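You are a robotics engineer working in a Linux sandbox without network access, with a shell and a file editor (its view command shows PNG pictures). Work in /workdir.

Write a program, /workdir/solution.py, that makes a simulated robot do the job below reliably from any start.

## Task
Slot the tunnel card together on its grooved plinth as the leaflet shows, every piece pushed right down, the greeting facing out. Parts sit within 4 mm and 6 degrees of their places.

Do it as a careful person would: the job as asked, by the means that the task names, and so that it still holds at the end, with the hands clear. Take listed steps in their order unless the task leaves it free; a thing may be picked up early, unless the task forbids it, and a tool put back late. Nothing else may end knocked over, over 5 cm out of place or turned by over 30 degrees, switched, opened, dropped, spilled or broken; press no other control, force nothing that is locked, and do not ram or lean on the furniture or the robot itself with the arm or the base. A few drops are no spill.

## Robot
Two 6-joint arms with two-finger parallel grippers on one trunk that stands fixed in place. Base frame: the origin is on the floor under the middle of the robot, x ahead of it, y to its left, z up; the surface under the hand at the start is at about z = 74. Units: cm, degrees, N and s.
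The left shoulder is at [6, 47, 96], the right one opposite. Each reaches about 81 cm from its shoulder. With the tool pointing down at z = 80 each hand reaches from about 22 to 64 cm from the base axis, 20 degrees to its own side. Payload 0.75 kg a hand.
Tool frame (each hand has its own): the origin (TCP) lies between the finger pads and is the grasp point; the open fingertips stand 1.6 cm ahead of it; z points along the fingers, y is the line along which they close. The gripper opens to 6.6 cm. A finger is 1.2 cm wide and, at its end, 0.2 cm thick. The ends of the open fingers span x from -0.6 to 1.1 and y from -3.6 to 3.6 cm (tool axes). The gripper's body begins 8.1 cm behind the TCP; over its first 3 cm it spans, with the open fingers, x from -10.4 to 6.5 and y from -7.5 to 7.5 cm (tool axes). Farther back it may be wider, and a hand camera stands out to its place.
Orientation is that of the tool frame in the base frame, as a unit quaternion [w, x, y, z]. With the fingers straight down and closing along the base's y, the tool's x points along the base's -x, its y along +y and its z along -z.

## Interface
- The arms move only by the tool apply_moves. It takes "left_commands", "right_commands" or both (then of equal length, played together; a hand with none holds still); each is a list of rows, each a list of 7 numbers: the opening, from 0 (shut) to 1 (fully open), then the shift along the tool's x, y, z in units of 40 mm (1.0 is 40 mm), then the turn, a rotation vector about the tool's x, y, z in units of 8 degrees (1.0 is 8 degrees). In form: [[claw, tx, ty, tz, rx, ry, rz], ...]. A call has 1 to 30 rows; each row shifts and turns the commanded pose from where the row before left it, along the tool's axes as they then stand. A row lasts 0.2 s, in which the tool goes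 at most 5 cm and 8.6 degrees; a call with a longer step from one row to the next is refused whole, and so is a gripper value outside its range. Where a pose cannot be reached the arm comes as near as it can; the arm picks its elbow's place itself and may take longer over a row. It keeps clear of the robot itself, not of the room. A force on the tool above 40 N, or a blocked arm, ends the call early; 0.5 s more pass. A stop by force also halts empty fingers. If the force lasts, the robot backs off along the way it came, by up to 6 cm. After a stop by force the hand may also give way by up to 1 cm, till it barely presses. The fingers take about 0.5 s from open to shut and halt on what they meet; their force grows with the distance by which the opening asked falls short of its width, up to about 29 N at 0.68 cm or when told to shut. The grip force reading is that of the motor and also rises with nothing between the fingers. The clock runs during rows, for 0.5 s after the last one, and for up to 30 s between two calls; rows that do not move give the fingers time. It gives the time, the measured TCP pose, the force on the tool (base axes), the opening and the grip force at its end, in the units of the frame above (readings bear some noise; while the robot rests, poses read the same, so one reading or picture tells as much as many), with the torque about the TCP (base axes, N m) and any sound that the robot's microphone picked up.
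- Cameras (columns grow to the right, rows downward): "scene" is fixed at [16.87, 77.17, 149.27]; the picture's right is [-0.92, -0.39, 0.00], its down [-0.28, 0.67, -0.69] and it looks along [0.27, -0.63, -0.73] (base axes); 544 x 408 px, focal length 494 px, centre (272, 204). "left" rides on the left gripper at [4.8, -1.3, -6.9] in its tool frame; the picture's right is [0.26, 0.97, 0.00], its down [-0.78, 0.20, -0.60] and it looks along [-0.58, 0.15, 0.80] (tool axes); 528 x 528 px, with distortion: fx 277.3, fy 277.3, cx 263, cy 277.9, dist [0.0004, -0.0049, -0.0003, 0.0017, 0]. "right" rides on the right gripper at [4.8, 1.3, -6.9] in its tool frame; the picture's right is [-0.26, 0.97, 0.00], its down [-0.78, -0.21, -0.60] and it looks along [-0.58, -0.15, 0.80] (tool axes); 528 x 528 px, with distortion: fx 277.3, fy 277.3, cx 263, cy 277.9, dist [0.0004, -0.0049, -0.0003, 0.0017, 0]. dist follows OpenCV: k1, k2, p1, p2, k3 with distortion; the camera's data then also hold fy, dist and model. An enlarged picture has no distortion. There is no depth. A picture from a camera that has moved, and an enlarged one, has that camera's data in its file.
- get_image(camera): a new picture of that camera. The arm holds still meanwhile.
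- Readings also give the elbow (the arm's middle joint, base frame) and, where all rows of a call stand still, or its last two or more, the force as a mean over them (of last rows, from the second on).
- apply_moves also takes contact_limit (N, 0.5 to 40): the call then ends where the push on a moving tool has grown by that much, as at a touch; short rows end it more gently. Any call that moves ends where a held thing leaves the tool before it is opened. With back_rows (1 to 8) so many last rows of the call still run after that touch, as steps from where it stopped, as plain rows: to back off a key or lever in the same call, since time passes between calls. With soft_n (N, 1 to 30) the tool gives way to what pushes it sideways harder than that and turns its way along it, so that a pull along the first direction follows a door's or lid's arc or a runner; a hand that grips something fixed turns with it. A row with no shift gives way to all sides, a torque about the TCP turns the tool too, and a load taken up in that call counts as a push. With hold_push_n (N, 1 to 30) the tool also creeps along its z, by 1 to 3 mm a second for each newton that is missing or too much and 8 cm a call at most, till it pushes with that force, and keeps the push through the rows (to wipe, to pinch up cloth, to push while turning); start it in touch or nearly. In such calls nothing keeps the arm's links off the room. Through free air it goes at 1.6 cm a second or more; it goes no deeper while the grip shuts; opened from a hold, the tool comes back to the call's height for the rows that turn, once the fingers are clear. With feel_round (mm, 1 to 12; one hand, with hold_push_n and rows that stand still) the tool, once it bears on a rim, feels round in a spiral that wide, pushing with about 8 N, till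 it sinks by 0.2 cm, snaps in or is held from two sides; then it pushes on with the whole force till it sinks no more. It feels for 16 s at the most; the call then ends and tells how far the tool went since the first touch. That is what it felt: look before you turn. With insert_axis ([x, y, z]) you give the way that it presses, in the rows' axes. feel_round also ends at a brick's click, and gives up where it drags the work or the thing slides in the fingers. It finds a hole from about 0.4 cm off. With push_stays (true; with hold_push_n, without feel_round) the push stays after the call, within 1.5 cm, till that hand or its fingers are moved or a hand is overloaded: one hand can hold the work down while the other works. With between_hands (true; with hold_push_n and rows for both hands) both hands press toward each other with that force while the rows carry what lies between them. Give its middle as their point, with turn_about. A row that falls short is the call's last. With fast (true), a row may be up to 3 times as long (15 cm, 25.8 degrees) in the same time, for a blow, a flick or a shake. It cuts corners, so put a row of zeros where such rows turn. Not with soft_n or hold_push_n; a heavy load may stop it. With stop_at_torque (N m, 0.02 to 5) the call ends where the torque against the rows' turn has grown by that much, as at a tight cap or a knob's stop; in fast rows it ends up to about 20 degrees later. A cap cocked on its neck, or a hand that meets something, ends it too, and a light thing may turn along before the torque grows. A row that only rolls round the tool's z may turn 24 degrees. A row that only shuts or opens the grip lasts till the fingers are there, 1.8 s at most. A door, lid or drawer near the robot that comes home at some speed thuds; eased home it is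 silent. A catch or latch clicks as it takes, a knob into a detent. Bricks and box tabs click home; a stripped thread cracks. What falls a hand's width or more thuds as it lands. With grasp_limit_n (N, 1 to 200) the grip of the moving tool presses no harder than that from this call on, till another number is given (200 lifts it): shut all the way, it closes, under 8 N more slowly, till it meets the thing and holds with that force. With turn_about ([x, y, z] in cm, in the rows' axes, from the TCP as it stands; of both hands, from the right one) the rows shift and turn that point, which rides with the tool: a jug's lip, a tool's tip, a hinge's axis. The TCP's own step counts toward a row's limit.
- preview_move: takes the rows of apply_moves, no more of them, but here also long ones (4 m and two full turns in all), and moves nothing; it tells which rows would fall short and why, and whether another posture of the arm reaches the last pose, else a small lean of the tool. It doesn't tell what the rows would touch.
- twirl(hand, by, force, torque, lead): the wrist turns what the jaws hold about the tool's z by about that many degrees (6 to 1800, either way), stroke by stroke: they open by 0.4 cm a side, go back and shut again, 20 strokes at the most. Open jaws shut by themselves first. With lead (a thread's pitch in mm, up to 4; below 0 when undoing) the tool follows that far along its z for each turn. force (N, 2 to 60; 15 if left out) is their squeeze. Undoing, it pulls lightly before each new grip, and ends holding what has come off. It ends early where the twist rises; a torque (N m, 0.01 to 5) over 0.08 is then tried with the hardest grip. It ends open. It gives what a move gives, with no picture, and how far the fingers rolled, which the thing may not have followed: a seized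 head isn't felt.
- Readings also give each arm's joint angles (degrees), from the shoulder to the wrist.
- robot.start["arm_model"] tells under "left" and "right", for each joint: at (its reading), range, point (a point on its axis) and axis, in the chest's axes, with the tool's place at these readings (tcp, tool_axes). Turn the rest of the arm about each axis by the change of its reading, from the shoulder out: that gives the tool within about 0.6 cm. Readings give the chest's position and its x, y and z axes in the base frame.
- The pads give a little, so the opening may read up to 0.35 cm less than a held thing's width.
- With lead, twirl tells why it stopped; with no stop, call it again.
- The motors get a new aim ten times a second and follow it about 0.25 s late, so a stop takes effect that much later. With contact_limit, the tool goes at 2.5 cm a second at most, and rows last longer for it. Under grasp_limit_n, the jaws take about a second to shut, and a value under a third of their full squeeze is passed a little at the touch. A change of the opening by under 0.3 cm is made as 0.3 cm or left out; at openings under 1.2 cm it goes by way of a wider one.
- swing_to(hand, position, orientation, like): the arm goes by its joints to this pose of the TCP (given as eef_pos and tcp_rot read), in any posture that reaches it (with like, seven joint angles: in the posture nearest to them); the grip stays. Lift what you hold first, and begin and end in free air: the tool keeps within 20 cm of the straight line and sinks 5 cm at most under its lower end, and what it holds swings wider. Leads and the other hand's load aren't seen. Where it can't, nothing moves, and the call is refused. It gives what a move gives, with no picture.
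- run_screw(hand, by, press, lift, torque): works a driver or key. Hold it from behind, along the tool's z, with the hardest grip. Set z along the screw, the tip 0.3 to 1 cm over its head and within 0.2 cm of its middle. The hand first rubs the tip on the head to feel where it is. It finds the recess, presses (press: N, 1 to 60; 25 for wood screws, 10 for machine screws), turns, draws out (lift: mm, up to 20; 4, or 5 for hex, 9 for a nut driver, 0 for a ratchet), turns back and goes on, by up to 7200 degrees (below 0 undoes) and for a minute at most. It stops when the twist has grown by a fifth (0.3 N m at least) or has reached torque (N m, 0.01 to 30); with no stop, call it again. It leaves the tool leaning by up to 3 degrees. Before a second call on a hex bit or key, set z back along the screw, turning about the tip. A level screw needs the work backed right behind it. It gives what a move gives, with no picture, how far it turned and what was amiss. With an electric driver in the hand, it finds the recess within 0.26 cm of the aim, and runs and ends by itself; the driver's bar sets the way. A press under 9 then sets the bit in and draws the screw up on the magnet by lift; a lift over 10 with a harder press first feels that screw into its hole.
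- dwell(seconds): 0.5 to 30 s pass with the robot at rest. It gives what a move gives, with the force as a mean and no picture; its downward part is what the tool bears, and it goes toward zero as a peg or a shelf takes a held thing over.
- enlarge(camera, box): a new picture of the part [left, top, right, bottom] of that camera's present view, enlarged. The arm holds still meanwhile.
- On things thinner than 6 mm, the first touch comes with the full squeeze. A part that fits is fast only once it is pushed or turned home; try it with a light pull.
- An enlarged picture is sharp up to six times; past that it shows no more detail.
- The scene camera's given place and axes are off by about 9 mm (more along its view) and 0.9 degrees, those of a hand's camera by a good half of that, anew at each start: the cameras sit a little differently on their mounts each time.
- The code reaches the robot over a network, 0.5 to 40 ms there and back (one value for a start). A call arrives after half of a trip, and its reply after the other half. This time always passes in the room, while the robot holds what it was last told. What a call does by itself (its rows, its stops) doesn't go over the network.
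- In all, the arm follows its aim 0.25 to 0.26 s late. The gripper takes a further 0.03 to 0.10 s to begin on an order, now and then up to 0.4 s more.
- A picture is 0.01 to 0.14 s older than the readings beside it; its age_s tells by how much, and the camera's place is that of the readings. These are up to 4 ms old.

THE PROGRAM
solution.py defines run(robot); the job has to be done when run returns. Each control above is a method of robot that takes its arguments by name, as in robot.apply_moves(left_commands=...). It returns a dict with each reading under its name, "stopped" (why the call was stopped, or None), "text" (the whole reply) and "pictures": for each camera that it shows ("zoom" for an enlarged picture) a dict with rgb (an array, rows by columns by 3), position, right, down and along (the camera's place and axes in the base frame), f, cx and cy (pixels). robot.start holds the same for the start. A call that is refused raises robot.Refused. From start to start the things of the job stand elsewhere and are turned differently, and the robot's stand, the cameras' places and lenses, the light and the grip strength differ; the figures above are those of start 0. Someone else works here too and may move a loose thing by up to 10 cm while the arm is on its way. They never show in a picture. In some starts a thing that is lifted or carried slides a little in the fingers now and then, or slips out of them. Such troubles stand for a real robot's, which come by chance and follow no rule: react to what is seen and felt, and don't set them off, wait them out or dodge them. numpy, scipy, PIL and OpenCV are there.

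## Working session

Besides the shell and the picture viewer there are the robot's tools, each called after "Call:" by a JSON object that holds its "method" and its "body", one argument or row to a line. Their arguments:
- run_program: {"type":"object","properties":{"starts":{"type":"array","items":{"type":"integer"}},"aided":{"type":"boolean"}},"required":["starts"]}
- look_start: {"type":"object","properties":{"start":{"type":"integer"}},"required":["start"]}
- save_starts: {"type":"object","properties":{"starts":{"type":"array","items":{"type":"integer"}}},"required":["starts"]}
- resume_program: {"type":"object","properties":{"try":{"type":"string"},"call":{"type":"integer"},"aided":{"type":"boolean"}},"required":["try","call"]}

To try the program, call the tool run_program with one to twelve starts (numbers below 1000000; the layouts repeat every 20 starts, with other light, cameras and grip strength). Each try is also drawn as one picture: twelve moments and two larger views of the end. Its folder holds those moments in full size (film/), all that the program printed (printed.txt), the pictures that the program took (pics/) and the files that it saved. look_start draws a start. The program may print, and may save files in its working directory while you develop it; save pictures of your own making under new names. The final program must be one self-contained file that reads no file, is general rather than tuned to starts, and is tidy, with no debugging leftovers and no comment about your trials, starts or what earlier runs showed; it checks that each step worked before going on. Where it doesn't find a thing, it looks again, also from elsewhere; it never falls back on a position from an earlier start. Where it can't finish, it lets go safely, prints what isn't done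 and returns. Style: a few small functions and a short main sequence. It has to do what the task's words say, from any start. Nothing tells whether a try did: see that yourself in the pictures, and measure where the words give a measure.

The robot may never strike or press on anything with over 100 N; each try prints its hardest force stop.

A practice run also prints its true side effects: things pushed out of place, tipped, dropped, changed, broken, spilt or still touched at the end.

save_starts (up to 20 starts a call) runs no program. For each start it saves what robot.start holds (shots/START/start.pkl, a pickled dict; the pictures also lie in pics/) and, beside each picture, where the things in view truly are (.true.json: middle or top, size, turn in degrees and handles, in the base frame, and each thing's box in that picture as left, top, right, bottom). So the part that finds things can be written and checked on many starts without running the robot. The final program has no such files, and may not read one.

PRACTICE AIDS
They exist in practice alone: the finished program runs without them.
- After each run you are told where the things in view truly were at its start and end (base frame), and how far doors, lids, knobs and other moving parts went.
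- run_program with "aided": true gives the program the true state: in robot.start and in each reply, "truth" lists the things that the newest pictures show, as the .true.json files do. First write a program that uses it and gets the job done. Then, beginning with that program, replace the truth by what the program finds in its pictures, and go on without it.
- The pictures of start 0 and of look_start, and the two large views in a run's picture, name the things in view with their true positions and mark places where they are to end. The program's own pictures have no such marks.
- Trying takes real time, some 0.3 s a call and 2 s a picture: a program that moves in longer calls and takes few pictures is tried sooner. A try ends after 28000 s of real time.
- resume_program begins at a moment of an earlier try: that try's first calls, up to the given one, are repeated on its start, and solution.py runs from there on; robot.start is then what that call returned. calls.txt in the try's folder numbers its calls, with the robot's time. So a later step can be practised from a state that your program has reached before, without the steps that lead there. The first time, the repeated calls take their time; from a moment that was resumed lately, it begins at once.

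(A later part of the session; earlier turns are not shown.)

```bash
cd /workdir && sed -n 1,420p solution.py
```

```text
"""Slots the tunnel card together on its plinth, in the leaflet's order.

Units are cm and degrees; poses are 4 x 4 matrices.
"""
import functools
import itertools
from dataclasses import dataclass

import cv2
import numpy as np
from numpy.linalg import inv, norm
from scipy.linalg import eigh
from scipy.optimize import least_squares, linear_sum_assignment
from scipy.spatial import ConvexHull
from scipy.spatial.transform import Rotation


class Trouble(Exception):
    """A step that could not be done."""


# ---------------------------------------------------------------- poses

def pose(axes, place=(0, 0, 0)):
    out = np.eye(4)
    out[:3, :3], out[:3, 3] = axes, place
    return out


def shift(x=0.0, y=0.0, z=0.0):
    return pose(np.eye(3), (x, y, z))


def turn(axis, degrees):
    i, j = {"x": (1, 2), "y": (2, 0), "z": (0, 1)}[axis]
    c, s = np.cos(np.radians(degrees)), np.sin(np.radians(degrees))
    out = np.eye(4)
    out[i, i], out[i, j], out[j, i], out[j, j] = c, -s, s, c
    return out


def twist(v):
    """The pose of a shift v[:3] and a rotation vector v[3:]."""
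    return pose(Rotation.from_rotvec(v[3:6], degrees=True).as_matrix(), v[:3])


def untwist(T):
    return np.r_[T[:3, 3], Rotation.from_matrix(T[:3, :3]).as_rotvec(degrees=True)]


def apply(T, points):
    return np.asarray(points, float) @ T[:3, :3].T + T[:3, 3]


def heading(T):
    return np.degrees(np.arctan2(T[1, 0], T[0, 0]))


def level(T, height):
    """T laid flat at a height."""
    return shift(T[0, 3], T[1, 3], height) @ turn("z", heading(T))


def wrap(degrees):
    return (degrees + 180) % 360 - 180


def between(start, end, step, swing=7.0):
    """Poses along the straight way from start to end, without the start."""
    way = untwist(inv(start) @ end)
    count = max(1, int(np.ceil(max(norm(way[:3]) / step, norm(way[3:]) / swing))))
    return [start @ twist(way * k / count) for k in range(1, count + 1)]


class Body:
    """A convex body: its corners and the planes that bound it."""

    def __init__(self, corners, planes=None):
        self.corners = np.array(corners, float)
        if planes is None:
            planes = np.unique(ConvexHull(self.corners).equations.round(6), axis=0)
        self.planes = planes

    def at(self, T):
        return Body(apply(T, self.corners), self.planes @ inv(T))

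    def distance(self, points):
        return (points @ self.planes[:, :3].T + self.planes[:, 3]).max(1).min(initial=99.0)

    def hides(self, eye, points):
        slope = (points - eye) @ self.planes[:, :3].T + 1e-12
        cut = -(self.planes[:, :3] @ eye + self.planes[:, 3]) / slope
        return np.where(slope < 0, cut, 0).max(1) < np.where(slope > 0, cut, 1).min(1).clip(max=1)

    def cloud(self):
        """Points spread through the body."""
        a, b = self.corners[np.array(np.triu_indices(len(self.corners)))]
        long = norm(a - b, axis=1) > 12
        return np.vstack([(a + b) / 2, *((k * a + (8 - k) * b)[long] / 8 for k in (1, 2, 3, 5, 6, 7))])


def block(low, high):
    return Body([(x, y, z) for x in (low[0], high[0]) for y in (low[1], high[1]) for z in (low[2], high[2])])


# ---------------------------------------------------------------- the arms

ELBOW, FOREARM, HAND = np.array([5.95, 0, 30.0]), 30.0, 19.98
JOINT_LOW = np.array([-170, -40, 25, -150, 12, -168])
JOINT_HIGH = np.array([170, 67, 172, 150, 121, 168])
CAMERA_TWIST = {"left": (4.763, -1.269, -6.9, -31.16, -23.98, 72.4),
                "right": (4.763, 1.269, -6.9, -25.69, -33.35, 100.77)}
FRICTION = np.array([0.18, 1.0, 0.4, 0.25, 0.27, 0.18])
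FULL_OPENING, TIP = 6.6, 1.6
DOWN = turn("y", 180)

FINGER = Body([(x, y, z) for z, half, ys in ((TIP, 0.65, (0, 0.2)), (-3.7, 2.3, (0.2, 2.5)),
                                             (-5.4, 2.9, (0.3, 2.8)), (-7.3, 2.3, (0.3, 2.8)))
               for x in (-half, half) for y in ys])
RAIL = Body([(x, y, z) for x, z in ((-1.8, -7.3), (1.8, -7.3), (2.1, -9.9), (-3, -9.9)) for y in (-7.5, 7.5)])
HOUSING = Body([(x, y, z) for x, z in ((-2.5, -8.6), (-10.4, -9.5), (-11.3, -11.8), (-7.2, -13.7), (-2.5, -13.2))
                for y in (-2.3, 2.3)])
CAMERA_CASE = block((2.0, -1.2, -9.4), (6.4, 1.2, -7.0))
WRIST = block((-3.7, -3.5, -23.0), (3.0, 3.5, -9.9))
STAND_FRONT, STAND_TOP = 18.2, 84.2
STAND = block((-20, -50, 60), (STAND_FRONT, 50, STAND_TOP))
LINK = block((-3.5, -3.5, -3.0), (3.5, 3.5, FOREARM))


class Arm:
    """One arm. Its poses are true ones: the readings put right by self.errors, which holds
    the twist of its stand, the offsets of its six joints and the twist of its camera."""

    def __init__(self, robot, side):
        self.robot, self.side, self.sign = robot, side, 1 if side == "right" else -1
        model = robot.start["arm_model"][side]
        self.shoulder = np.add(model["point"][1], np.round(robot.start["chest position"], 1))
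        self.lens = robot.start["pictures"][side]
        self.mount = twist(np.array(CAMERA_TWIST[side]))
        self.errors = np.zeros(18)
        self.take(robot.start)
        self.aim = self.command = self.joints
        self.opening, self.sag, self.sense = self.width, np.zeros(6), np.zeros(6)
        self.load = self.hold = None

    def elbow(self, q):
        return shift(*self.shoulder) @ turn("z", self.sign * q[0]) @ turn("y", q[1]) @ shift(*ELBOW) @ turn("y", q[2])

    def forward(self, q):
        wrist = turn("z", self.sign * q[3]) @ turn("y", q[4]) @ turn("z", self.sign * q[5])
        return self.elbow(q) @ shift(z=FOREARM) @ wrist @ shift(z=HAND)

    def inverse(self, T):
        w = apply(T, (0, 0, -HAND)) - self.shoulder
        upper, crank = norm(ELBOW), np.degrees(np.arctan2(ELBOW[0], ELBOW[2]))
        bend = np.arccos(np.clip((w @ w - upper ** 2 - FOREARM ** 2) / (2 * upper * FOREARM), -1, 1))
        swing = np.degrees(np.arctan2(w[1], w[0]))
        lean = np.degrees(np.arctan2(norm(w[:2]), w[2])
                          - np.arctan2(FOREARM * np.sin(bend), upper + FOREARM * np.cos(bend)))
        W = (turn("z", swing) @ turn("y", lean + np.degrees(bend))).T @ T
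        roll, pitch, spin = np.degrees([np.arctan2(W[1, 2], W[0, 2]), np.arccos(np.clip(W[2, 2], -1, 1)),
                                        np.arctan2(W[2, 1], -W[2, 0])])
        return np.array([self.sign * swing, lean - crank, np.degrees(bend) + crank,
                         self.sign * roll, pitch, self.sign * spin])

    def tool_at(self, q, errors=None):
        errors = self.errors if errors is None else errors
        return twist(errors[:6]) @ self.forward(q + errors[6:12])

    def camera_at(self, q, errors=None):
        errors = self.errors if errors is None else errors
        return self.tool_at(q, errors) @ self.mount @ twist(errors[12:])

    def joints_for(self, T):
        return self.inverse(inv(twist(self.errors[:6])) @ T) - self.errors[6:12]

    def slack(self, q):
        """How many degrees these joints are from the nearest limit."""
        return min((q - JOINT_LOW).min(), (JOINT_HIGH - q).min())

    @property
    def tool(self):
        return self.tool_at(self.joints)

    @property
    def carried(self):
        """The pose of the piece in the fingers."""
        return self.tool @ self.hold

    @property
    def gripping(self):
        return self.opening == 0 and self.width > 0.05

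    @staticmethod
    def fingers(T, opening):
        return [FINGER.at(T @ np.diag([1, side, 1, 1]) @ shift(y=max(opening, 0) / 2)) for side in (1, -1)]

    def hand(self, T, opening):
        return [*self.fingers(T, opening), RAIL.at(T), HOUSING.at(T), WRIST.at(T),
                CAMERA_CASE.at(T @ shift(y=1.4 * self.sign))]

    def bodies(self, q, opening, laden=True):
        T = self.tool_at(q)
        load = [self.load.kind.body.at(T @ self.hold)] if self.load and laden else []
        return [*self.hand(T, opening), LINK.at(self.elbow(q)), *load]

    def take(self, reply):
        """Keeps a reply's readings."""
        w, x, y, z = reply[self.side + "_tcp_rot"]
        self.joints = self.inverse(pose(Rotation.from_quat((x, y, z, w)).as_matrix(), reply[self.side + "_eef_pos"]))
        self.width = reply[self.side + "_width"]
        self.force = np.array(reply[self.side + "_wrist_force"])
        self.reply = reply

    def play(self, aims, rest=0, opening=None):
        """Runs through joint aims, one a row, with a lead for the joints' sag and friction.
        Then it rests for some rows, in which the fingers go to the opening; the last of them takes
        the lead for friction off, under which the joints would creep on."""
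        rows, last = [], self.forward(self.command)
        for index, aim in enumerate(aims + aims[-1:] * rest):
            if index >= len(aims) and opening is not None:
                self.opening = opening
            self.sense = np.clip(self.sense + (aim - self.aim) / 0.06, -1, 1)
            if rest and index == len(aims) + rest - 1:
                self.sense = np.zeros(6)
            self.aim, self.command = aim, aim + self.sag + FRICTION * self.sense
            for T in between(last, self.forward(self.command), 4.8, 8.4):
                way, last = untwist(inv(last) @ T), T
                rows.append([min(1.0, self.opening / FULL_OPENING), *(way[:3] / 4).tolist(), *(way[3:] / 8).tolist()])
        for first in range(0, len(rows), 30):
            reply = self.robot.apply_moves(**{self.side + "_commands": rows[first:first + 30]})
            self.take(reply)
            if reply["stopped"] or f"{self.side} hand out" in reply["text"]:
                self.anchor()
                raise Trouble(f"the {self.side} arm was held up: {reply['stopped'] or 'out of reach'}")

    def anchor(self):
        """Commands the arm to stay where it is."""
        self.aim, self.command, self.sense = self.joints, self.joints + self.sag, np.zeros(6)
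        T = self.forward(self.command)
        try:
            self.take(self.robot.swing_to(hand=self.side, position=T[:3, 3].tolist(), like=self.reply[self.side + "_joint angles"],
                                          orientation=np.roll(Rotation.from_matrix(T[:3, :3]).as_quat(), 1).tolist()))
        except self.robot.Refused:
            self.command = self.joints

    def learn_sag(self, share=0.4):
        self.sag = self.sag + share * np.clip(self.aim - self.joints, -1, 1)

    def move(self, *poses, step=1.5, rest=0):
        self.play(self.line(*poses, step=step), rest)

    def settle(self, T, onward, point=(0, 0, TIP), tolerance=0.1):
        """Brings a point of the tool to where T has it, ready to go on toward the pose onward."""
        q = self.joints_for(T)
        run_up = np.sign(self.joints_for(onward) - q) * (0.3, 0.3, 0.35, 0.5, 0.5, 0.5)
        for _ in range(5):
            self.play([q - run_up * k for k in (1, 1, 0.67, 0.33, 0)])
            if norm(apply(self.tool, point) - apply(T, point)) < tolerance:
                break
            self.learn_sag(0.7)

    def line(self, *poses, step):
        """Joint aims through poses on straight lines, by step cm a row."""
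        aims, last = [], self.tool_at(self.aim)
        for goal in poses:
            aims += [self.joints_for(T) for T in between(last, goal, step)]
            last = goal
        if min(map(self.slack, aims)) < -4:
            raise Trouble(f"the {self.side} arm does not reach {last[:3, 3].round(1)}")
        return aims

    def grip(self, opening):
        self.opening = opening
        self.play([self.aim], rest=1)

    def look(self, points=None, margin=1.0):
        """An enlarged picture that holds these points, as far as the camera sees them."""
        size, f = self.lens["rgb"].shape[0], self.lens["f"]
        box = [0, 0, size, size]
        if points is not None:
            seen = apply(inv(self.camera_at(self.joints)), points)
            depth = np.maximum(seen[:, 2:], 2.0)
            pixels = np.clip(f * seen[:, :2] / depth + (self.lens["cx"], self.lens["cy"]), 0, size)
            half = int(np.clip(np.ptp(pixels, axis=0).max() / 2 + margin * f / np.median(depth), size / 12, size / 2))
            middle = np.clip((pixels.min(0) + pixels.max(0)) / 2, half, size - half).astype(int)
            box = np.r_[middle - half, middle + half].tolist()
        picture = self.robot.enlarge(camera=self.side, box=box)["pictures"]["zoom"]
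        axes = Rotation.from_matrix(np.c_[picture["right"], picture["down"], picture["along"]]).as_matrix()
        self.joints = self.inverse(pose(axes, picture["position"]) @ inv(self.mount))
        return View(picture, self.camera_at(self.joints), self.joints, [STAND, *self.fingers(self.tool, self.width)])

# ---------------------------------------------------------------- fitting shapes to pictures

class View:
    """A picture without distortion, its camera's pose and the bodies that block its sight."""

    def __init__(self, picture, camera, joints=None, blockers=()):
        self.rgb = picture["rgb"]
        self.f, self.centre = picture["f"], np.array([picture["cx"], picture["cy"]]) - 0.5
        self.camera, self.joints, self.blockers = camera, joints, list(blockers)

    def pixels(self, points):
        seen = apply(inv(self.camera), points)
        return self.f * seen[..., :2] / np.maximum(seen[..., 2:], 1e-3) + self.centre

    def colours(self, pixels):
        """The colours at an array of pixels; nan outside the picture."""
        pixels = np.clip(pixels, -9, 9999).astype(np.float32)
        return cv2.remap(np.float32(self.rgb), pixels[..., 0], pixels[..., 1], cv2.INTER_LINEAR,
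                         borderValue=(np.nan,) * 3)

    def sees(self, points, blockers=()):
        pixels, eye = self.pixels(points), self.camera[:3, 3]
        free = np.all((pixels > 4) & (pixels < np.array(self.rgb.shape[1::-1]) - 5), axis=1)
        for body in [*self.blockers, *blockers]:
            free &= ~body.hides(eye, points)
        return free

    def plan(self, T, half, scale):
        """The picture laid onto the plane z = 0 of T, scale pixels a cm; half gives its half sizes."""
        x, y = np.meshgrid(*[(np.arange(2 * h * scale) + 0.5) / scale - h for h in half])
        return self.colours(self.pixels(apply(T, np.dstack([x, y, 0 * x]))))


def edge(start, end, spacing, dark=0.0, weight=1.0):
    """Points along a straight edge: rows of place, direction, dark side and weight.
    dark is 1 where the darker side lies to the left seen from above, 0 where it is not known."""
    start, way = np.array(start, float), np.subtract(end, start)
    count = max(1, round(norm(way) / spacing))
    places = start + (np.arange(count)[:, None] + 0.5) / count * way
    return np.c_[places, np.tile([*(way / norm(way)), dark, weight], (count, 1))]


class Slab:
    """A flat body: its outline, counter-clockwise, is drawn out from z = low to z = high.
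    marks are further edges on it; covers are bodies that ride on it and hide parts of it."""

    def __init__(self, outline, low, high, spacing=0.5, marks=(), covers=()):
        self.low, self.high, self.spacing, self.covers = low, high, spacing, covers
        ring = np.c_[np.array(outline, float), np.zeros(len(outline))]
        self.rim = np.vstack([edge(a, b, spacing) for a, b in zip(ring, np.roll(ring, -1, axis=0))])
        self.marks = np.vstack([np.zeros((0, 8)), *marks])
        self.body = Body(np.vstack([ring + (0, 0, low), ring + (0, 0, high)]))
        skin = np.vstack([self.rim[:, :3] * size for size in (1, 0.7, 0.4)]) + (0, 0, high)
        self.skin = skin[np.unique(np.round(skin / 0.6), axis=0, return_index=True)[1]]

    def edges(self, eye):
        """The edge points that an eye sees."""
        near, far = (self.high, self.low) if eye[2] > (self.low + self.high) / 2 else (self.low, self.high)
        sight = eye - self.rim[:, :3]
        facing = (sight[:, 0] * self.rim[:, 4] - sight[:, 1] * self.rim[:, 3]) / norm(sight, axis=1) > 0.1
        rise = np.eye(8)[2]
        rows = np.vstack([self.rim + near * rise, self.rim[facing] + far * rise, self.marks])
        for body in self.covers:
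            rows = rows[~body.hides(eye, rows[:, :3])]
        return rows


class Group:
    """Shapes that keep their poses to each other."""

    def __init__(self, parts):
        self.parts = parts

    def edges(self, eye):
        rows = [(shape.edges(apply(inv(T), eye)), T) for shape, T in self.parts]
        return np.vstack([np.c_[apply(T, e[:, :3]), e[:, 3:6] @ T[:3, :3].T, e[:, 6:]] for e, T in rows])


def rounded(half_x, half_y, radius):
    return [(sx * (half_x - radius) + radius * np.cos(a), sy * (half_y - radius) + radius * np.sin(a))
            for quarter, (sx, sy) in enumerate(((1, 1), (-1, 1), (-1, -1), (1, -1)))
            for a in np.radians(90 * quarter + np.array([0, 45, 90]))]


def scan(view, T, edges, reach, blockers):
    """Reads the contrast across each visible edge point, reach pixels to both sides, in half pixels.
    Gives it with the points' weights and their motion across the edge for a twist of T."""
    edges = edges[view.sees(apply(T, edges[:, :3]), blockers)]
    if not len(edges):
        return np.zeros((0, 4 * reach + 5)), np.zeros(0), np.zeros((0, 6))
    at = view.pixels(apply(T, edges[:, :3]))
    along = view.pixels(apply(T, edges[:, :3] + 0.01 * edges[:, 3:6])) - at
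    along /= norm(along, axis=1, keepdims=True) + 1e-12
    across = along[:, ::-1] * (-1, 1)
    line = at[:, None] + np.arange(-reach - 1.5, reach + 1.6, 0.5)[None, :, None] * across[:, None]
    colours = sum(view.colours(line + k * along[:, None]) for k in (-1, 0, 1)) / 3
    change = (colours[:, 2:] - colours[:, :-2]) / np.sqrt(colours[:, 1:-1].mean(2, keepdims=True) + 20)
    contrast = np.where(edges[:, 6:7] == 0, norm(change, axis=2), change.sum(2) * edges[:, 6:7] / 1.7)
    contrast = cv2.GaussianBlur(np.nan_to_num(contrast).clip(0), (5, 1), 1.0)
    local = inv(view.camera) @ T
    seen = apply(local, edges[:, :3])
    pull = np.c_[across, -(across * seen[:, :2]).sum(1) / seen[:, 2]] * view.f / seen[:, 2:] @ local[:3, :3]
    return contrast, edges[:, 7], np.c_[pull, np.radians(np.cross(edges[:, :3], pull))]


def scan_all(views, shape, T, reach, blockers):
    parts = [scan(v, T, shape.edges(apply(inv(T), v.camera[:3, 3])), reach, blockers) for v in views]
    return [np.concatenate(part) for part in zip(*parts)]


def best_twist(contrast, weight, motion, spread):
    """Searches twists of about this spread for the one that lays most points on edges."""
    rng = np.random.default_rng(0)
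    middle, rows = contrast.shape[1] // 2, np.arange(len(contrast))
    peaks = np.minimum(contrast, 1.5) * (contrast >= cv2.dilate(contrast, np.ones((1, 5))))
    tries = rng.normal(size=(2000, 6)) * spread
    for blur in np.geomspace(max(middle / 10, 2), 1.5, 5):
        merit = peaks
        for gap in range(1, int(2 * blur) + 1):
            merit = np.maximum(merit, cv2.dilate(peaks, np.ones((1, 2 * gap + 1))) * np.exp(-(gap / blur) ** 2 / 2))
        cells = np.clip(np.rint(middle + 2 * tries @ motion.T).astype(int), 0, 2 * middle)
        score = merit[rows, cells] @ weight / weight.sum() - 0.004 * ((tries / spread) ** 2).sum(1)
        best = tries[np.argsort(-score)[:40]]
        stiffness = motion.T @ motion / len(motion) * (6 / blur) ** 2 + np.diag(9 / spread ** 2)
        tries = np.repeat(best, 30, axis=0)
        tries += rng.normal(size=tries.shape) @ np.linalg.cholesky(inv(stiffness)).T
        tries[:len(best)] = best
    return best[0]
```

View /workdir/runs/076_start93/film.png

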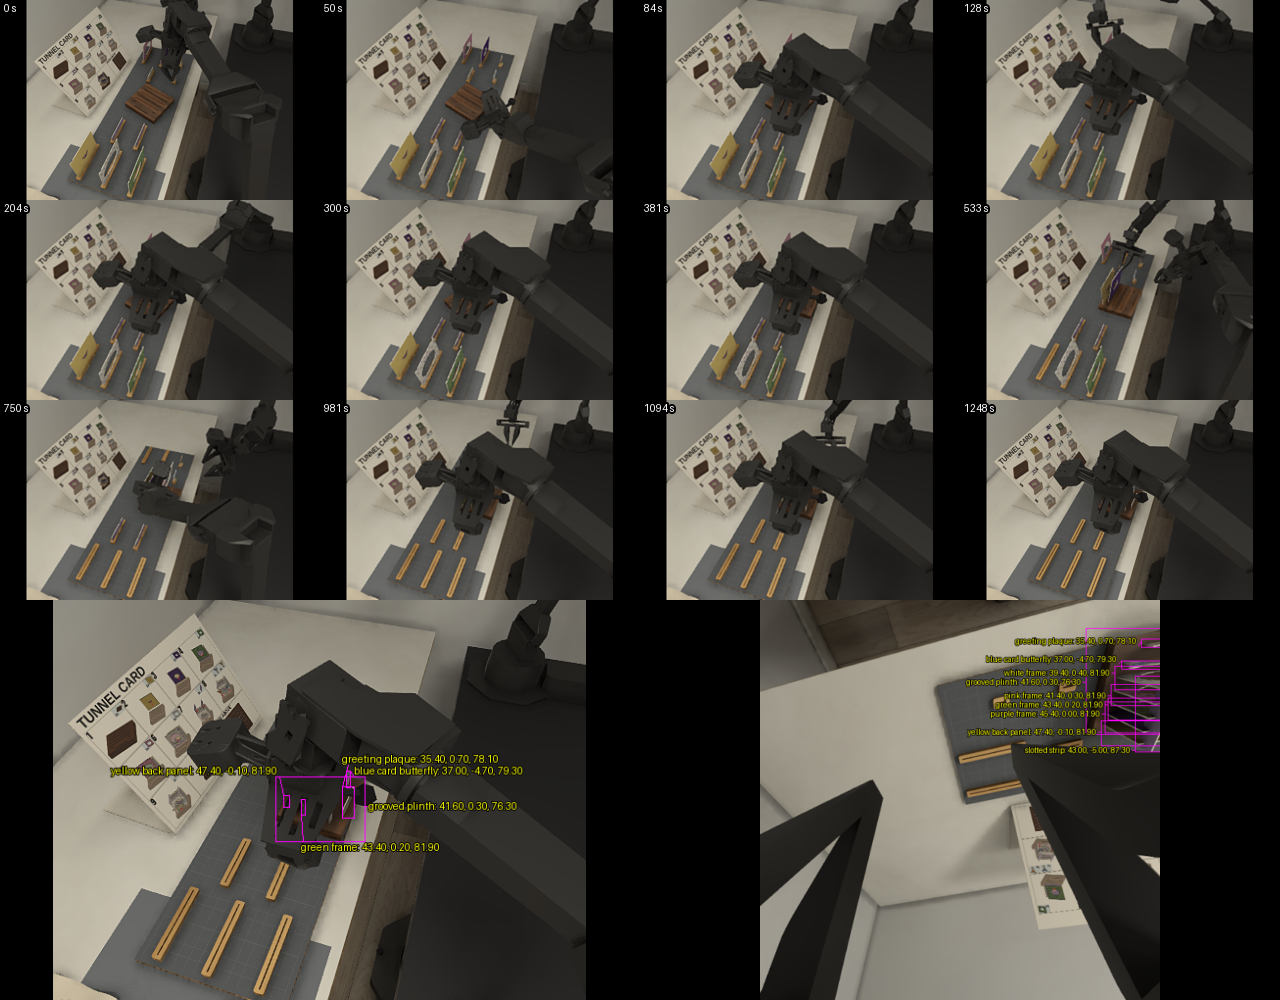

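```bash
cd /workdir && sed -n 420,860p solution.py
```

```text
    return best[0]


@dataclass
class Fit:
    pose: np.ndarray
    share: float           # the share of the visible edge points that lie on edges in the pictures
    least: float           # that share for the way of moving in which it is least
    stiffness: np.ndarray  # the inverse covariance of the pose's twist


def fit(views, shape, guess, spread, blockers=()):
    """Fits a shape's edges to the views, from a guess that is off by about the twist spread."""
    spread, T = np.array(spread, float), guess
    _, weight, motion = scan_all(views, shape, T, 1, blockers)
    if len(weight) < 8:
        return Fit(guess, 0.0, 0.0, np.diag(spread ** -2))
    reach = int(np.clip(2.5 * np.percentile(norm(motion * spread, axis=1), 80), 4, 70))
    T = T @ twist(best_twist(*scan_all(views, shape, T, reach, blockers), spread))
    for reach, tolerance in ((3, 2.0), (2, 1.0), (2, 0.6)):
        contrast, weight, motion = scan_all(views, shape, T, reach, blockers)
        if len(weight) < 8:
            return Fit(guess, 0.0, 0.0, np.diag(spread ** -2))
        rows, top = np.arange(len(weight)), contrast[:, 1:-1].argmax(1) + 1
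        before, peak, after = (contrast[rows, top + k] for k in (-1, 0, 1))
        found = (peak > 0.3) & (peak >= before) & (peak >= after)
        offset = (top - contrast.shape[1] // 2 + (before - after) / (2 * (before - 2 * peak + after) - 1e-9) * found) / 2
        drift, step = untwist(inv(guess) @ T), np.zeros(6)
        for _ in range(4):
            miss = offset - motion @ step
            trust = found * weight / (1 + (miss / tolerance) ** 2) ** 2
            stiffness = motion.T @ (motion * trust[:, None]) + np.diag(spread ** -2)
            step = np.linalg.solve(stiffness, motion.T @ (trust * offset) - drift / spread ** 2)
        T = T @ twist(step)
    agreed = weight * (found & (abs(miss) < 0.8))
    told, possible = (motion.T @ (motion * w[:, None]) + np.diag(spread ** -2) for w in (agreed, weight))
    return Fit(T, agreed.sum() / weight.sum(), eigh(told, possible, eigvals_only=True)[0], stiffness)


def nearest_fit(views, shape, guess, spreads, blockers=()):
    """Fits with wider and wider spreads; a wider one is believed only if it matches clearly better."""
    fits = [fit(views, shape, guess, spread, blockers) for spread in spreads]
    return fits[np.argmax([found.share - 0.06 * rank for rank, found in enumerate(fits)])]


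# ---------------------------------------------------------------- the plinth

GROOVE_HALF = 0.123


class Plinth(Slab):
    """Origin in the middle of the top, x along the grooves, y to the back."""
    half, height = np.array([8.0, 7.5]), 2.4
    grooves = [(0, 5.8 - 2 * k, 6.57) for k in range(5)] + [(-5.3, -4.2, 0.85), (5.3, -4.2, 0.85), (0, -6.2, 3.655)]

    def __init__(self, pieces=()):
        marks, filled = [], [piece.groove for piece in pieces]
        for index, (x, y, half) in enumerate(self.grooves):
            if index not in filled:
                c = np.array([(-half, -GROOVE_HALF, 0), (half, -GROOVE_HALF, 0),
                              (half, GROOVE_HALF, 0), (-half, GROOVE_HALF, 0)]) + (x, y, 0)
                marks += [edge(c[k - 1], c[k], 0.7, dark=1, weight=1 if k % 2 else 3) for k in range(4)]
        cards = [piece.kind.body.at(piece.seat) for piece in pieces]
        super().__init__(rounded(*self.half, 0.4), -self.height, 0.0, 0.7, marks, cards)


def plinth_patterns(scale):
    """What the plinth's top looks like from above: where it is brown, and where it has dark lines."""
    x, y = np.meshgrid(*[(np.arange(24 * scale) + 0.5) / scale - 12] * 2)
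    top = (abs(x) < Plinth.half[0]) & (abs(y) < Plinth.half[1])
    rim = (abs(x) < Plinth.half[0] + 1.5) & (abs(y) < Plinth.half[1] + 1.5) & ~top
    lines = sum((abs(x - a) < half) & (abs(y - b) < 0.2) for a, b, half in Plinth.grooves)
    lines = cv2.GaussianBlur(lines.astype(np.float32), (0, 0), 0.2 * scale)
    return ((top / top.sum() - 0.5 * rim / rim.sum()).astype(np.float32),
            (lines / lines.sum() - top / top.sum()).astype(np.float32))


def detect_plinth(view, near, half, shape, spread, blockers=()):
    """Searches the level of the point near, half cm to each side of it, for the plinth."""
    scale = 6
    colours = np.nan_to_num(view.plan(shift(*near), (half + 12, half + 12), scale), nan=50) + 6
    smooth = cv2.morphologyEx(colours, cv2.MORPH_CLOSE, np.ones((5, 5)))
    brown = np.clip((np.log(smooth[..., 0] / smooth[..., 2]) - 0.1) / 0.2, 0, 1)
    dark = np.clip(np.log(smooth.sum(2) / colours.sum(2)) / 0.6, 0, 1) * brown
    top, lines = plinth_patterns(scale)
    hits = []
    for angle in range(0, 360, 4):
        spin = cv2.getRotationMatrix2D((12 * scale - 0.5,) * 2, -angle, 1)
        score = (cv2.matchTemplate(brown, cv2.warpAffine(top, spin, top.shape), cv2.TM_CCORR)
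                 + 3 * cv2.matchTemplate(dark, cv2.warpAffine(lines, spin, top.shape), cv2.TM_CCORR))
        _, value, _, place = cv2.minMaxLoc(score)
        hits.append((value, angle, place))
    _, angle, place = max(hits)
    guess = shift(*near) @ shift(*(np.array(place) / scale - half)) @ turn("z", angle)
    fits = []
    for quarter, y in ((0, 0), (2, 0), (0, 1.5), (0, -1.5), (2, 1.5), (2, -1.5), (1, 0), (3, 0)):
        T = guess @ turn("z", 90 * quarter) @ shift(y=y)
        fits.append(fit([view], shape, fit([view], shape, T, spread, blockers).pose, np.array(spread) / 2, blockers))
        if fits[-1].least > 0.65:
            break
    return max(fits, key=lambda f: f.share + f.least)



# ---------------------------------------------------------------- the pieces and their holders

HALF_CARD, HOLDER_HEIGHT, GROOVE_DEPTH = 0.1, 1.1, 1.2
NOTCH_X, NOTCH_DEPTH, SLOT_DEPTH = 5.14, 0.8, 1.1
UPRIGHT, TOE_ANGLE = turn("x", 90), 12.0


def mirrored(right_half):
    return [*right_half, *((-x, y) for x, y in reversed(right_half))]


class Kind(Slab):
    """A cut of card. Origin in the middle of its lower edge, x to the right, y up, z to the front.
    face: where its colour is read; grips: fingertip places and the hand's tilts there, best first;
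    lean: how far it leans forward while it feels for its groove; 0 if it has no groove."""

    def __init__(self, right_half, spacing, face, grips, lean=0):
        super().__init__(mirrored(right_half), -HALF_CARD, HALF_CARD, spacing)
        self.toe, self.foot = (max(x for x, y in right_half if y <= top) for top in (0, 0.3))
        self.height = max(y for _, y in right_half)
        slot = edge(*((x, -GROOVE_HALF, HOLDER_HEIGHT) for x in (-self.foot, self.foot)), spacing)
        self.holder = Slab(rounded(self.foot + 0.72, 0.92, 0.3), 0, HOLDER_HEIGHT, spacing,
                           [slot], [self.body.at(UPRIGHT)])
        self.face = np.array([(x, y, HALF_CARD) for x, y in mirrored(list(itertools.product(*face)))])
        self.grips, self.lean = grips, lean


def comb():
    slot = [(0.14, SLOT_DEPTH), (0.14, 0.45), (0.5, 0)]
    return slot + [(x + dx, y) for x in (2, 4) for dx, y in [(-a, b) for a, b in slot[::-1]] + slot] + [(5, 0), (5, 3.4)]


KINDS = {
    "panel": Kind([(6.3, 0), (6.5, 0.3), (6.5, 11.2), (5.49, 11.2), (5.29, 10.8), (5.29, 10.4), (4.99, 10.4),
                   (4.99, 10.8), (4.79, 11.2)], 0.35, face=((5.2, 5.5, 5.8), np.arange(4, 9.5, 0.3)),
                  grips=[(4.0, 8.7, 45), *((4.8, 9.5, tilt) for tilt in (45, 55, 35, 65, 25)), (5.1, 9.8, 55)], lean=7),
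    "strip": Kind(comb(), 0.25, face=(np.arange(0.2, 4.8, 0.4), (2.2, 2.6)),
                  grips=[(x, 2.3, tilt) for x in (-0.6, 1.4) for tilt in (20, 10, 30, 40)] + [(3.6, 2.2, 50)]),
    "butterfly": Kind([(0.6, 0), (0.8, 0.3), (0.8, 3.62), (1.0, 3.68), (1.25, 3.9), (1.35, 4.2), (1.3, 4.42),
                       (1.5, 4.47), (1.65, 4.65), (1.85, 5.0), (2.15, 5.27), (2.45, 5.45), (2.58, 5.68), (2.5, 5.9),
                       (2.25, 6.0), (1.6, 5.98), (1.0, 5.8), (0.55, 5.52), (0.15, 5.2), (0.1, 5.4)], 0.15,
                      face=(np.arange(0.05, 1.2, 0.12), np.arange(4, 5.2, 0.12)),
                      grips=[(0.9, 4.8, tilt) for tilt in (45, 55, 35, 62)], lean=3),
    "plaque": Kind([(3.4, 0), (3.6, 0.3), (3.6, 3.6)], 0.2, face=(np.arange(0.2, 3.4, 0.4), (2.2, 2.8)),
                   grips=[(x, 2.65, tilt) for tilt in (0, 5, 15) for x in (-1, 1)] + [(2.6, 2.4, 45), (2.6, 2.4, 58)],
                   lean=3),
}

# In the leaflet's order: name, cut, colour as log ratios of red and blue to green, groove.
PIECES = {
    "yellow back panel": ("panel", (0.12, -0.48), 0),
    "purple frame": ("panel", (0.38, 0.64), 1),
    "green frame": ("panel", (-0.13, -0.32), 2),
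    "pink frame": ("panel", (0.32, 0.1), 3),
    "white frame": ("panel", (0.03, -0.06), 4),
    "left strip": ("strip", (0.15, 0.17), None),
    "right strip": ("strip", (0.15, 0.17), None),
    "orange butterfly": ("butterfly", (0.23, -0.27), 5),
    "blue butterfly": ("butterfly", (-0.04, 0.05), 6),
    "greeting plaque": ("plaque", (0.08, -0.16), 7),
}

# The holders of the project board, from its middle: x to the right, y to the back.
BOARD_HALF = np.array([40.0, 14.0])
HOLDERS = [("panel", -31.8, 10), ("panel", -31.8, 0.5), ("panel", -31.8, -9), ("panel", 31.8, 10),
           ("panel", 31.8, 0.5), ("strip", -16.8, 5), ("strip", -16.8, -4.5), ("plaque", 16.8, 3),
           ("butterfly", 17, -9), ("butterfly", 29, -9)]


class Piece:
    """A piece. berth: its holder's pose on the board; seat: its pose on the plinth;
    holder, pose: where the holder and the piece were last seen.
    Its state goes from waiting (in the holder) by held and standing (at its seat, unchecked) to seated."""

    def __init__(self, name, berth):
        cut, _, self.groove = PIECES[name]
        self.name, self.kind, self.berth = name, KINDS[cut], berth
        self.holder, self.pose, self.state = None, None, "waiting"
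        if self.groove is None:
            height = KINDS["panel"].height - GROOVE_DEPTH - NOTCH_DEPTH - SLOT_DEPTH
            place = shift(-NOTCH_X if name.startswith("left") else NOTCH_X, Plinth.grooves[2][1], height)
            self.seats = [place @ turn("z", angle) @ UPRIGHT for angle in (90, -90)]
            self.depth = NOTCH_DEPTH + SLOT_DEPTH
        else:
            self.seats = [shift(*Plinth.grooves[self.groove][:2], -GROOVE_DEPTH) @ UPRIGHT]
            self.depth = GROOVE_DEPTH
        self.seat = self.seats[0]

    def tipped(self, side, height, share=1.0):
        """The piece's pose in its seat's frame, with the toe on one side at a height over the groove's mouth.
        It is tipped onto that toe by a share of the full angle; it also leans forward, which goes first."""
        toe, angles = shift(x=side * self.kind.toe), (share ** 4 * self.kind.lean, -share * side * TOE_ANGLE)
        return shift(y=self.depth + height) @ toe @ turn("x", angles[0]) @ turn("z", angles[1]) @ inv(toe)


# ---------------------------------------------------------------- the work place

BOARD_TOP, PLINTH_TOP = 75.1, 77.5
TRUNK_FRONT, SHOULDER_RADIUS, ARM_GAP = -7.0, 10.0, 3.0
HOME = np.array([25.0, -15, 95, 0, 95, 25])
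OPEN, SIGHT = 6.0, 20.0
BARE_PLINTH, NO_POINTS = Plinth(), np.zeros((0, 3))


def joint_steps(*stops):
    return [q for a, b in zip(stops, stops[1:]) for q in np.linspace(a, b, 1 + int(abs(b - a).max() / 4 + 0.99))[1:]]


def grow_way(start, goal, free, rng):
    """Grows trees of free joint poses from both ends till they meet; gives the stops on the way, or None."""
    weights, trees = np.array([3, 2.5, 2, 1, 1.2, 0.5]), ([[start]], [[goal]])

    def nearest(tree, q):
        return tree[np.argmin(norm(([way[-1] for way in tree] - q) * weights, axis=1))]

    def joined(a, b):
        return all(map(free, joint_steps(a, b)))

    for count in range(3000):
        mine, theirs = trees[count % 2], trees[1 - count % 2]
        aim = rng.normal(rng.choice([start, goal, HOME]), rng.uniform(10, 50) / weights)
        way = nearest(mine, aim)
        q = way[-1] + (aim - way[-1]) * min(1, 30 / norm((aim - way[-1]) * weights))
        if joined(way[-1], q):
            mine.append(way + [q])
            if joined(q, nearest(theirs, q)[-1]):
                stops = (mine[-1] + nearest(theirs, q)[::-1])[::-1 if count % 2 else 1]
                for k in reversed(range(1, len(stops) - 1)):
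                    if joined(stops[k - 1], stops[k + 1]):
                        del stops[k]
                return stops
    return None


class Cell:
    """The arms and what is known of the things round them."""

    def __init__(self, robot):
        self.robot = robot
        self.arms = [Arm(robot, "left"), Arm(robot, "right")]
        self.plinth = self.board = None
        self.last_moved = self.arms[0]
        self.pieces = []
        self.rng, self.variation = np.random.default_rng(1), np.zeros(3)

    def other(self, arm):
        return self.arms[arm is self.arms[0]]

    def bearer(self, piece):
        return next((arm for arm in self.arms if arm.load is piece), None)

    def placed(self):
        return [piece for piece in self.pieces if piece.state in ("standing", "seated")]

    def things(self, without=()):
        """The shapes and poses of what stands on the board, but for the ones named."""
        things = {} if self.plinth is None else {"plinth": (BARE_PLINTH, self.plinth)}
        for piece in self.pieces:
            things[piece.name + " holder"] = piece.kind.holder, piece.holder
            if piece.state != "held":
                things[piece.name] = piece.kind, piece.pose if piece.state == "waiting" else self.plinth @ piece.seat
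        return [thing for name, thing in things.items() if name not in without]

    def blockers(self, arm, without=()):
        """What may hide things from an arm's camera, besides its fingers."""
        other = self.other(arm)
        bodies = other.bodies(other.joints, other.width, laden=False)
        return bodies + [shape.body.at(T) for shape, T in self.things(without)]

    def fixtures(self, without=()):
        """Points on what stands on the board, on the leaflet behind it and on the edge of the robot's stand."""
        along, up = (grid.ravel() for grid in np.meshgrid(np.arange(-40, 41, 4), np.arange(0, 28, 4)))
        board = shift(44, 0, BOARD_TOP) @ turn("z", -90) if self.board is None else self.board
        return np.vstack([apply(board, np.c_[along, BOARD_HALF[1] + 3 + up / 4, up]),
                          np.linspace((STAND_FRONT, -50, STAND_TOP), (STAND_FRONT, 50, STAND_TOP), 50),
                          *(apply(T, shape.skin) for shape, T in self.things(without))])

    def neighbour(self, arm):
        """Points on the other arm."""
        other = self.other(arm)
        return np.vstack([body.cloud() for body in other.bodies(other.joints, other.opening)])

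    def rooms(self, arm, q, points, neighbour=NO_POINTS, opening=None, laden=True):
        """How much room an arm has: from board, trunk, stand and shoulder, then part by part
        from some points, and beyond the gap that it has to keep from points of its neighbour."""
        bodies = arm.bodies(q, arm.opening if opening is None else opening, laden)
        floor = BOARD_TOP + (0 if self.pieces else KINDS["panel"].height + 2)
        corners = np.vstack([body.corners for body in bodies])
        x, _, z = corners.T
        from_shoulder = norm(np.clip(corners - arm.shoulder, (-99, -99, 0), 99), axis=1)
        return np.array([z.min() - floor, x.min() - TRUNK_FRONT, np.maximum(x - STAND_FRONT, z - STAND_TOP).min(),
                         from_shoulder.min() - SHOULDER_RADIUS, *(body.distance(points) for body in bodies),
                         *(body.distance(neighbour) - ARM_GAP for body in bodies)])

    def route(self, arm, goal):
        """Joint aims to the joints goal: the direct way if it is clear, else higher up or round about.
        Where an end is tight, the way has to gain room as it leaves it."""
        around, start = (self.fixtures(), self.neighbour(arm)), arm.aim
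        ends = [(q, self.rooms(arm, q, *around) - 0.2) for q in (start, goal)]

        def raised(q, height):
            return arm.joints_for(shift(z=height) @ arm.tool_at(q))

        def free(q):
            needed = np.minimum(*(rooms + 0.03 * abs(q - end).max() for end, rooms in ends)).clip(max=1.8)
            return arm.slack(q) > -4 and np.all(self.rooms(arm, q, *around) > needed)

        for a, b in ((0, 0), (6, 0), (0, 6), (6, 6), (13, 13)):
            aims = joint_steps(start, raised(start, a), raised(goal, b), goal)
            if all(map(free, aims[::-1])):
                return aims
        stops = grow_way(start, goal, free, self.rng)
        if stops is None:
            raise Trouble(f"no clear way for the {arm.side} arm")
        return joint_steps(*stops)

    def travel(self, arm, goal, opening):
        """Goes to the joints goal. Empty fingers close to the opening at the start, or open to it at the end."""
        opening = 0 if arm.load else opening
        arm.opening = min(arm.opening, opening)
        self.last_moved = arm
        arm.play(self.route(arm, goal) + [goal], rest=3, opening=opening)
        arm.learn_sag()

    def park(self, arm):
        if abs(arm.aim - HOME).max() > 1:
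            self.travel(arm, HOME, OPEN)

    def sighting(self, arm, target, bearing, elevation, distance, roll):
        """The joints that point the camera at a target."""
        camera = (shift(*target) @ turn("z", bearing - 90) @ turn("x", -90 - elevation) @ shift(z=-distance)
                  @ turn("z", roll) @ turn("x", -SIGHT))
        return arm.joints_for(camera @ inv(arm.mount))

    def watch(self, arm, points, bearing, elevation, distance, blockers=(), coming=()):
        """Brings the camera to where it sees these points past the blockers, from as near the wished
        direction as may be. coming are the bodies of the other arm at places where it is going to be."""
        target, options = (points.min(0) + points.max(0)) / 2, []
        wish = self.variation + (bearing, elevation, distance)
        for *change, roll in itertools.product((0, -15, 15, -30, 30, -50, 50, -75, 75), (0, -10, 10, 20, 30),
                                               (0, -4, 4, 9), range(0, 360, 30)):
            q = self.sighting(arm, target, *(wish + change), roll)
            if arm.slack(q) > 5:
                options.append((norm(np.divide(change, (150, 80, 30))) + abs(q - arm.aim).max() / 1200, q))
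        around = self.fixtures(), np.vstack([self.neighbour(arm), *(body.cloud() for body in coming)])
        best = np.inf, None
        for cost, q in sorted(options, key=lambda option: option[0]):
            if cost > best[0]:
                break
            view = View(arm.lens, arm.camera_at(q), q, [STAND, *arm.fingers(arm.tool_at(q), OPEN)])
            cost += 1.5 * (1 - view.sees(points, [*blockers, *coming]).mean())
            if cost < best[0] and self.rooms(arm, q, *around, OPEN).min() > 2:
                best = cost, q
        if best[1] is None:
            raise Trouble(f"no place from which the {arm.side} camera sees {target.round()}")
        self.travel(arm, best[1], OPEN)


# ---------------------------------------------------------------- finding the plinth, and the arms' errors by it

ERROR_SPREAD = np.array([0.5, 0.5, 0.5, 0.3, 0.5, 0.3, 1, 1, 1, 2.5, 2.5, 2.5, 0.35, 0.35, 0.35, 0.5, 0.5, 0.5])
MODEL_NOISE = np.diag(np.array([0.025, 0.025, 0.025, 0.05, 0.05, 0.05]) ** 2)
SURE = 0.55


def patch(middle, half_x, half_y, count=7):
    return np.array([np.add(middle, (x, y, 0)) for x in np.linspace(-half_x, half_x, count)
                     for y in np.linspace(-half_y, half_y, count)])


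def search_plinth(cell, arm):
    """Looks over the table from one place after another till the plinth is seen."""
    for x, y in ((42, 10), (42, -5), (42, 25), (32, 5), (52, 5), (40, -20)):
        near = (x, y, PLINTH_TOP)
        cell.watch(arm, patch(near, 13, 18), 30 * arm.sign, 60, 36)
        found = detect_plinth(arm.look(), near, 22, BARE_PLINTH, (0.7, 0.7, 1.5, 3, 3, 2))
        if found.least > SURE:
            return level(found.pose, PLINTH_TOP)
    raise Trouble("the plinth was not found")


def solve_errors(sightings, plinth):
    """Fits the errors of the arms and the plinth's place to sightings of the plinth.
    Gives the plinth's pose and by how many deviations each sighting misses."""
    arms = list(dict.fromkeys(arm for arm, *_ in sightings))
    whitening = [np.linalg.cholesky(inv(inv(stiffness) + MODEL_NOISE)).T for *_, stiffness in sightings]

    def misses(v):
        T, errors = shift(*v[:3]) @ turn("z", v[3]), dict(zip(arms, v[4:].reshape(-1, 18)))
        return np.array([W @ untwist(inv(arm.camera_at(q, errors[arm]) @ seen) @ T)
                         for (arm, q, seen, _), W in zip(sightings, whitening)])

    def residuals(v, trust):
        prior = v[4:] / np.tile(ERROR_SPREAD, len(arms))
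        return np.r_[(misses(v) * trust[:, None]).ravel(), prior, (v[2] - PLINTH_TOP) / 0.05]

    v, trust = np.r_[plinth[:3, 3], heading(plinth), *(arm.errors for arm in arms)], np.ones(len(sightings))
    for _ in range(5):
        v = least_squares(residuals, v, method="lm", xtol=1e-3, ftol=1e-3, args=(trust,)).x
        size = norm(misses(v), axis=1)
        trust = 1 / np.sqrt(1 + (size / 4) ** 4)
        if size.max() < 4:
            break
    for arm, errors in zip(arms, v[4:].reshape(-1, 18)):
        arm.errors = errors
    return shift(*v[:3]) @ turn("z", v[3]), size


def varied_viewpoints(cell, arm, count):
    """Views of the plinth in postures that differ as much as may be, in an order that is short to go."""
    around, chosen = (cell.fixtures(), cell.neighbour(arm)), []
    free = [cell.sighting(arm, cell.plinth[:3, 3], *sight)
            for sight in cell.rng.uniform((-120, 40, 23, 0), (120, 85, 35, 360), (1500, 4))]
    free = np.array([q for q in free if arm.slack(q) > 5 and abs(q[3]) < 110 and abs(q[5]) < 130
                     and cell.rooms(arm, q, *around).min() > 2])
    gaps = norm(free - arm.aim, axis=1)
    for _ in range(count):
        chosen.append(free[gaps.argmax()])
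        gaps = np.minimum(gaps, norm((free - chosen[-1]) * (3, 2, 1.5, 1, 1.5, 0.7), axis=1))
    order = [arm.aim]
    while chosen:
        order.append(chosen.pop(np.argmin([abs(q - order[-1]).max() for q in chosen])))
    return order[1:]


def sight_plinth(cell, arm):
    """Sightings of the plinth by one arm, from all round."""
    sightings = []
    for q in varied_viewpoints(cell, arm, 13):
        cell.travel(arm, q, OPEN)
        view = arm.look(apply(cell.plinth, BARE_PLINTH.body.corners), 1.0 if len(sightings) > 3 else 3.0)
        found = fit([view], BARE_PLINTH, cell.plinth, (0.3, 0.3, 0.4, 0.7, 0.7, 0.7))
        if found.least < SURE:
            found = detect_plinth(view, cell.plinth[:3, 3], 12, BARE_PLINTH, (0.5, 0.5, 1, 3, 3, 2))
        if found.least > SURE:
            sightings.append((arm, view.joints, inv(view.camera) @ found.pose, found.stiffness))
            cell.plinth, _ = solve_errors(sightings, cell.plinth)
```

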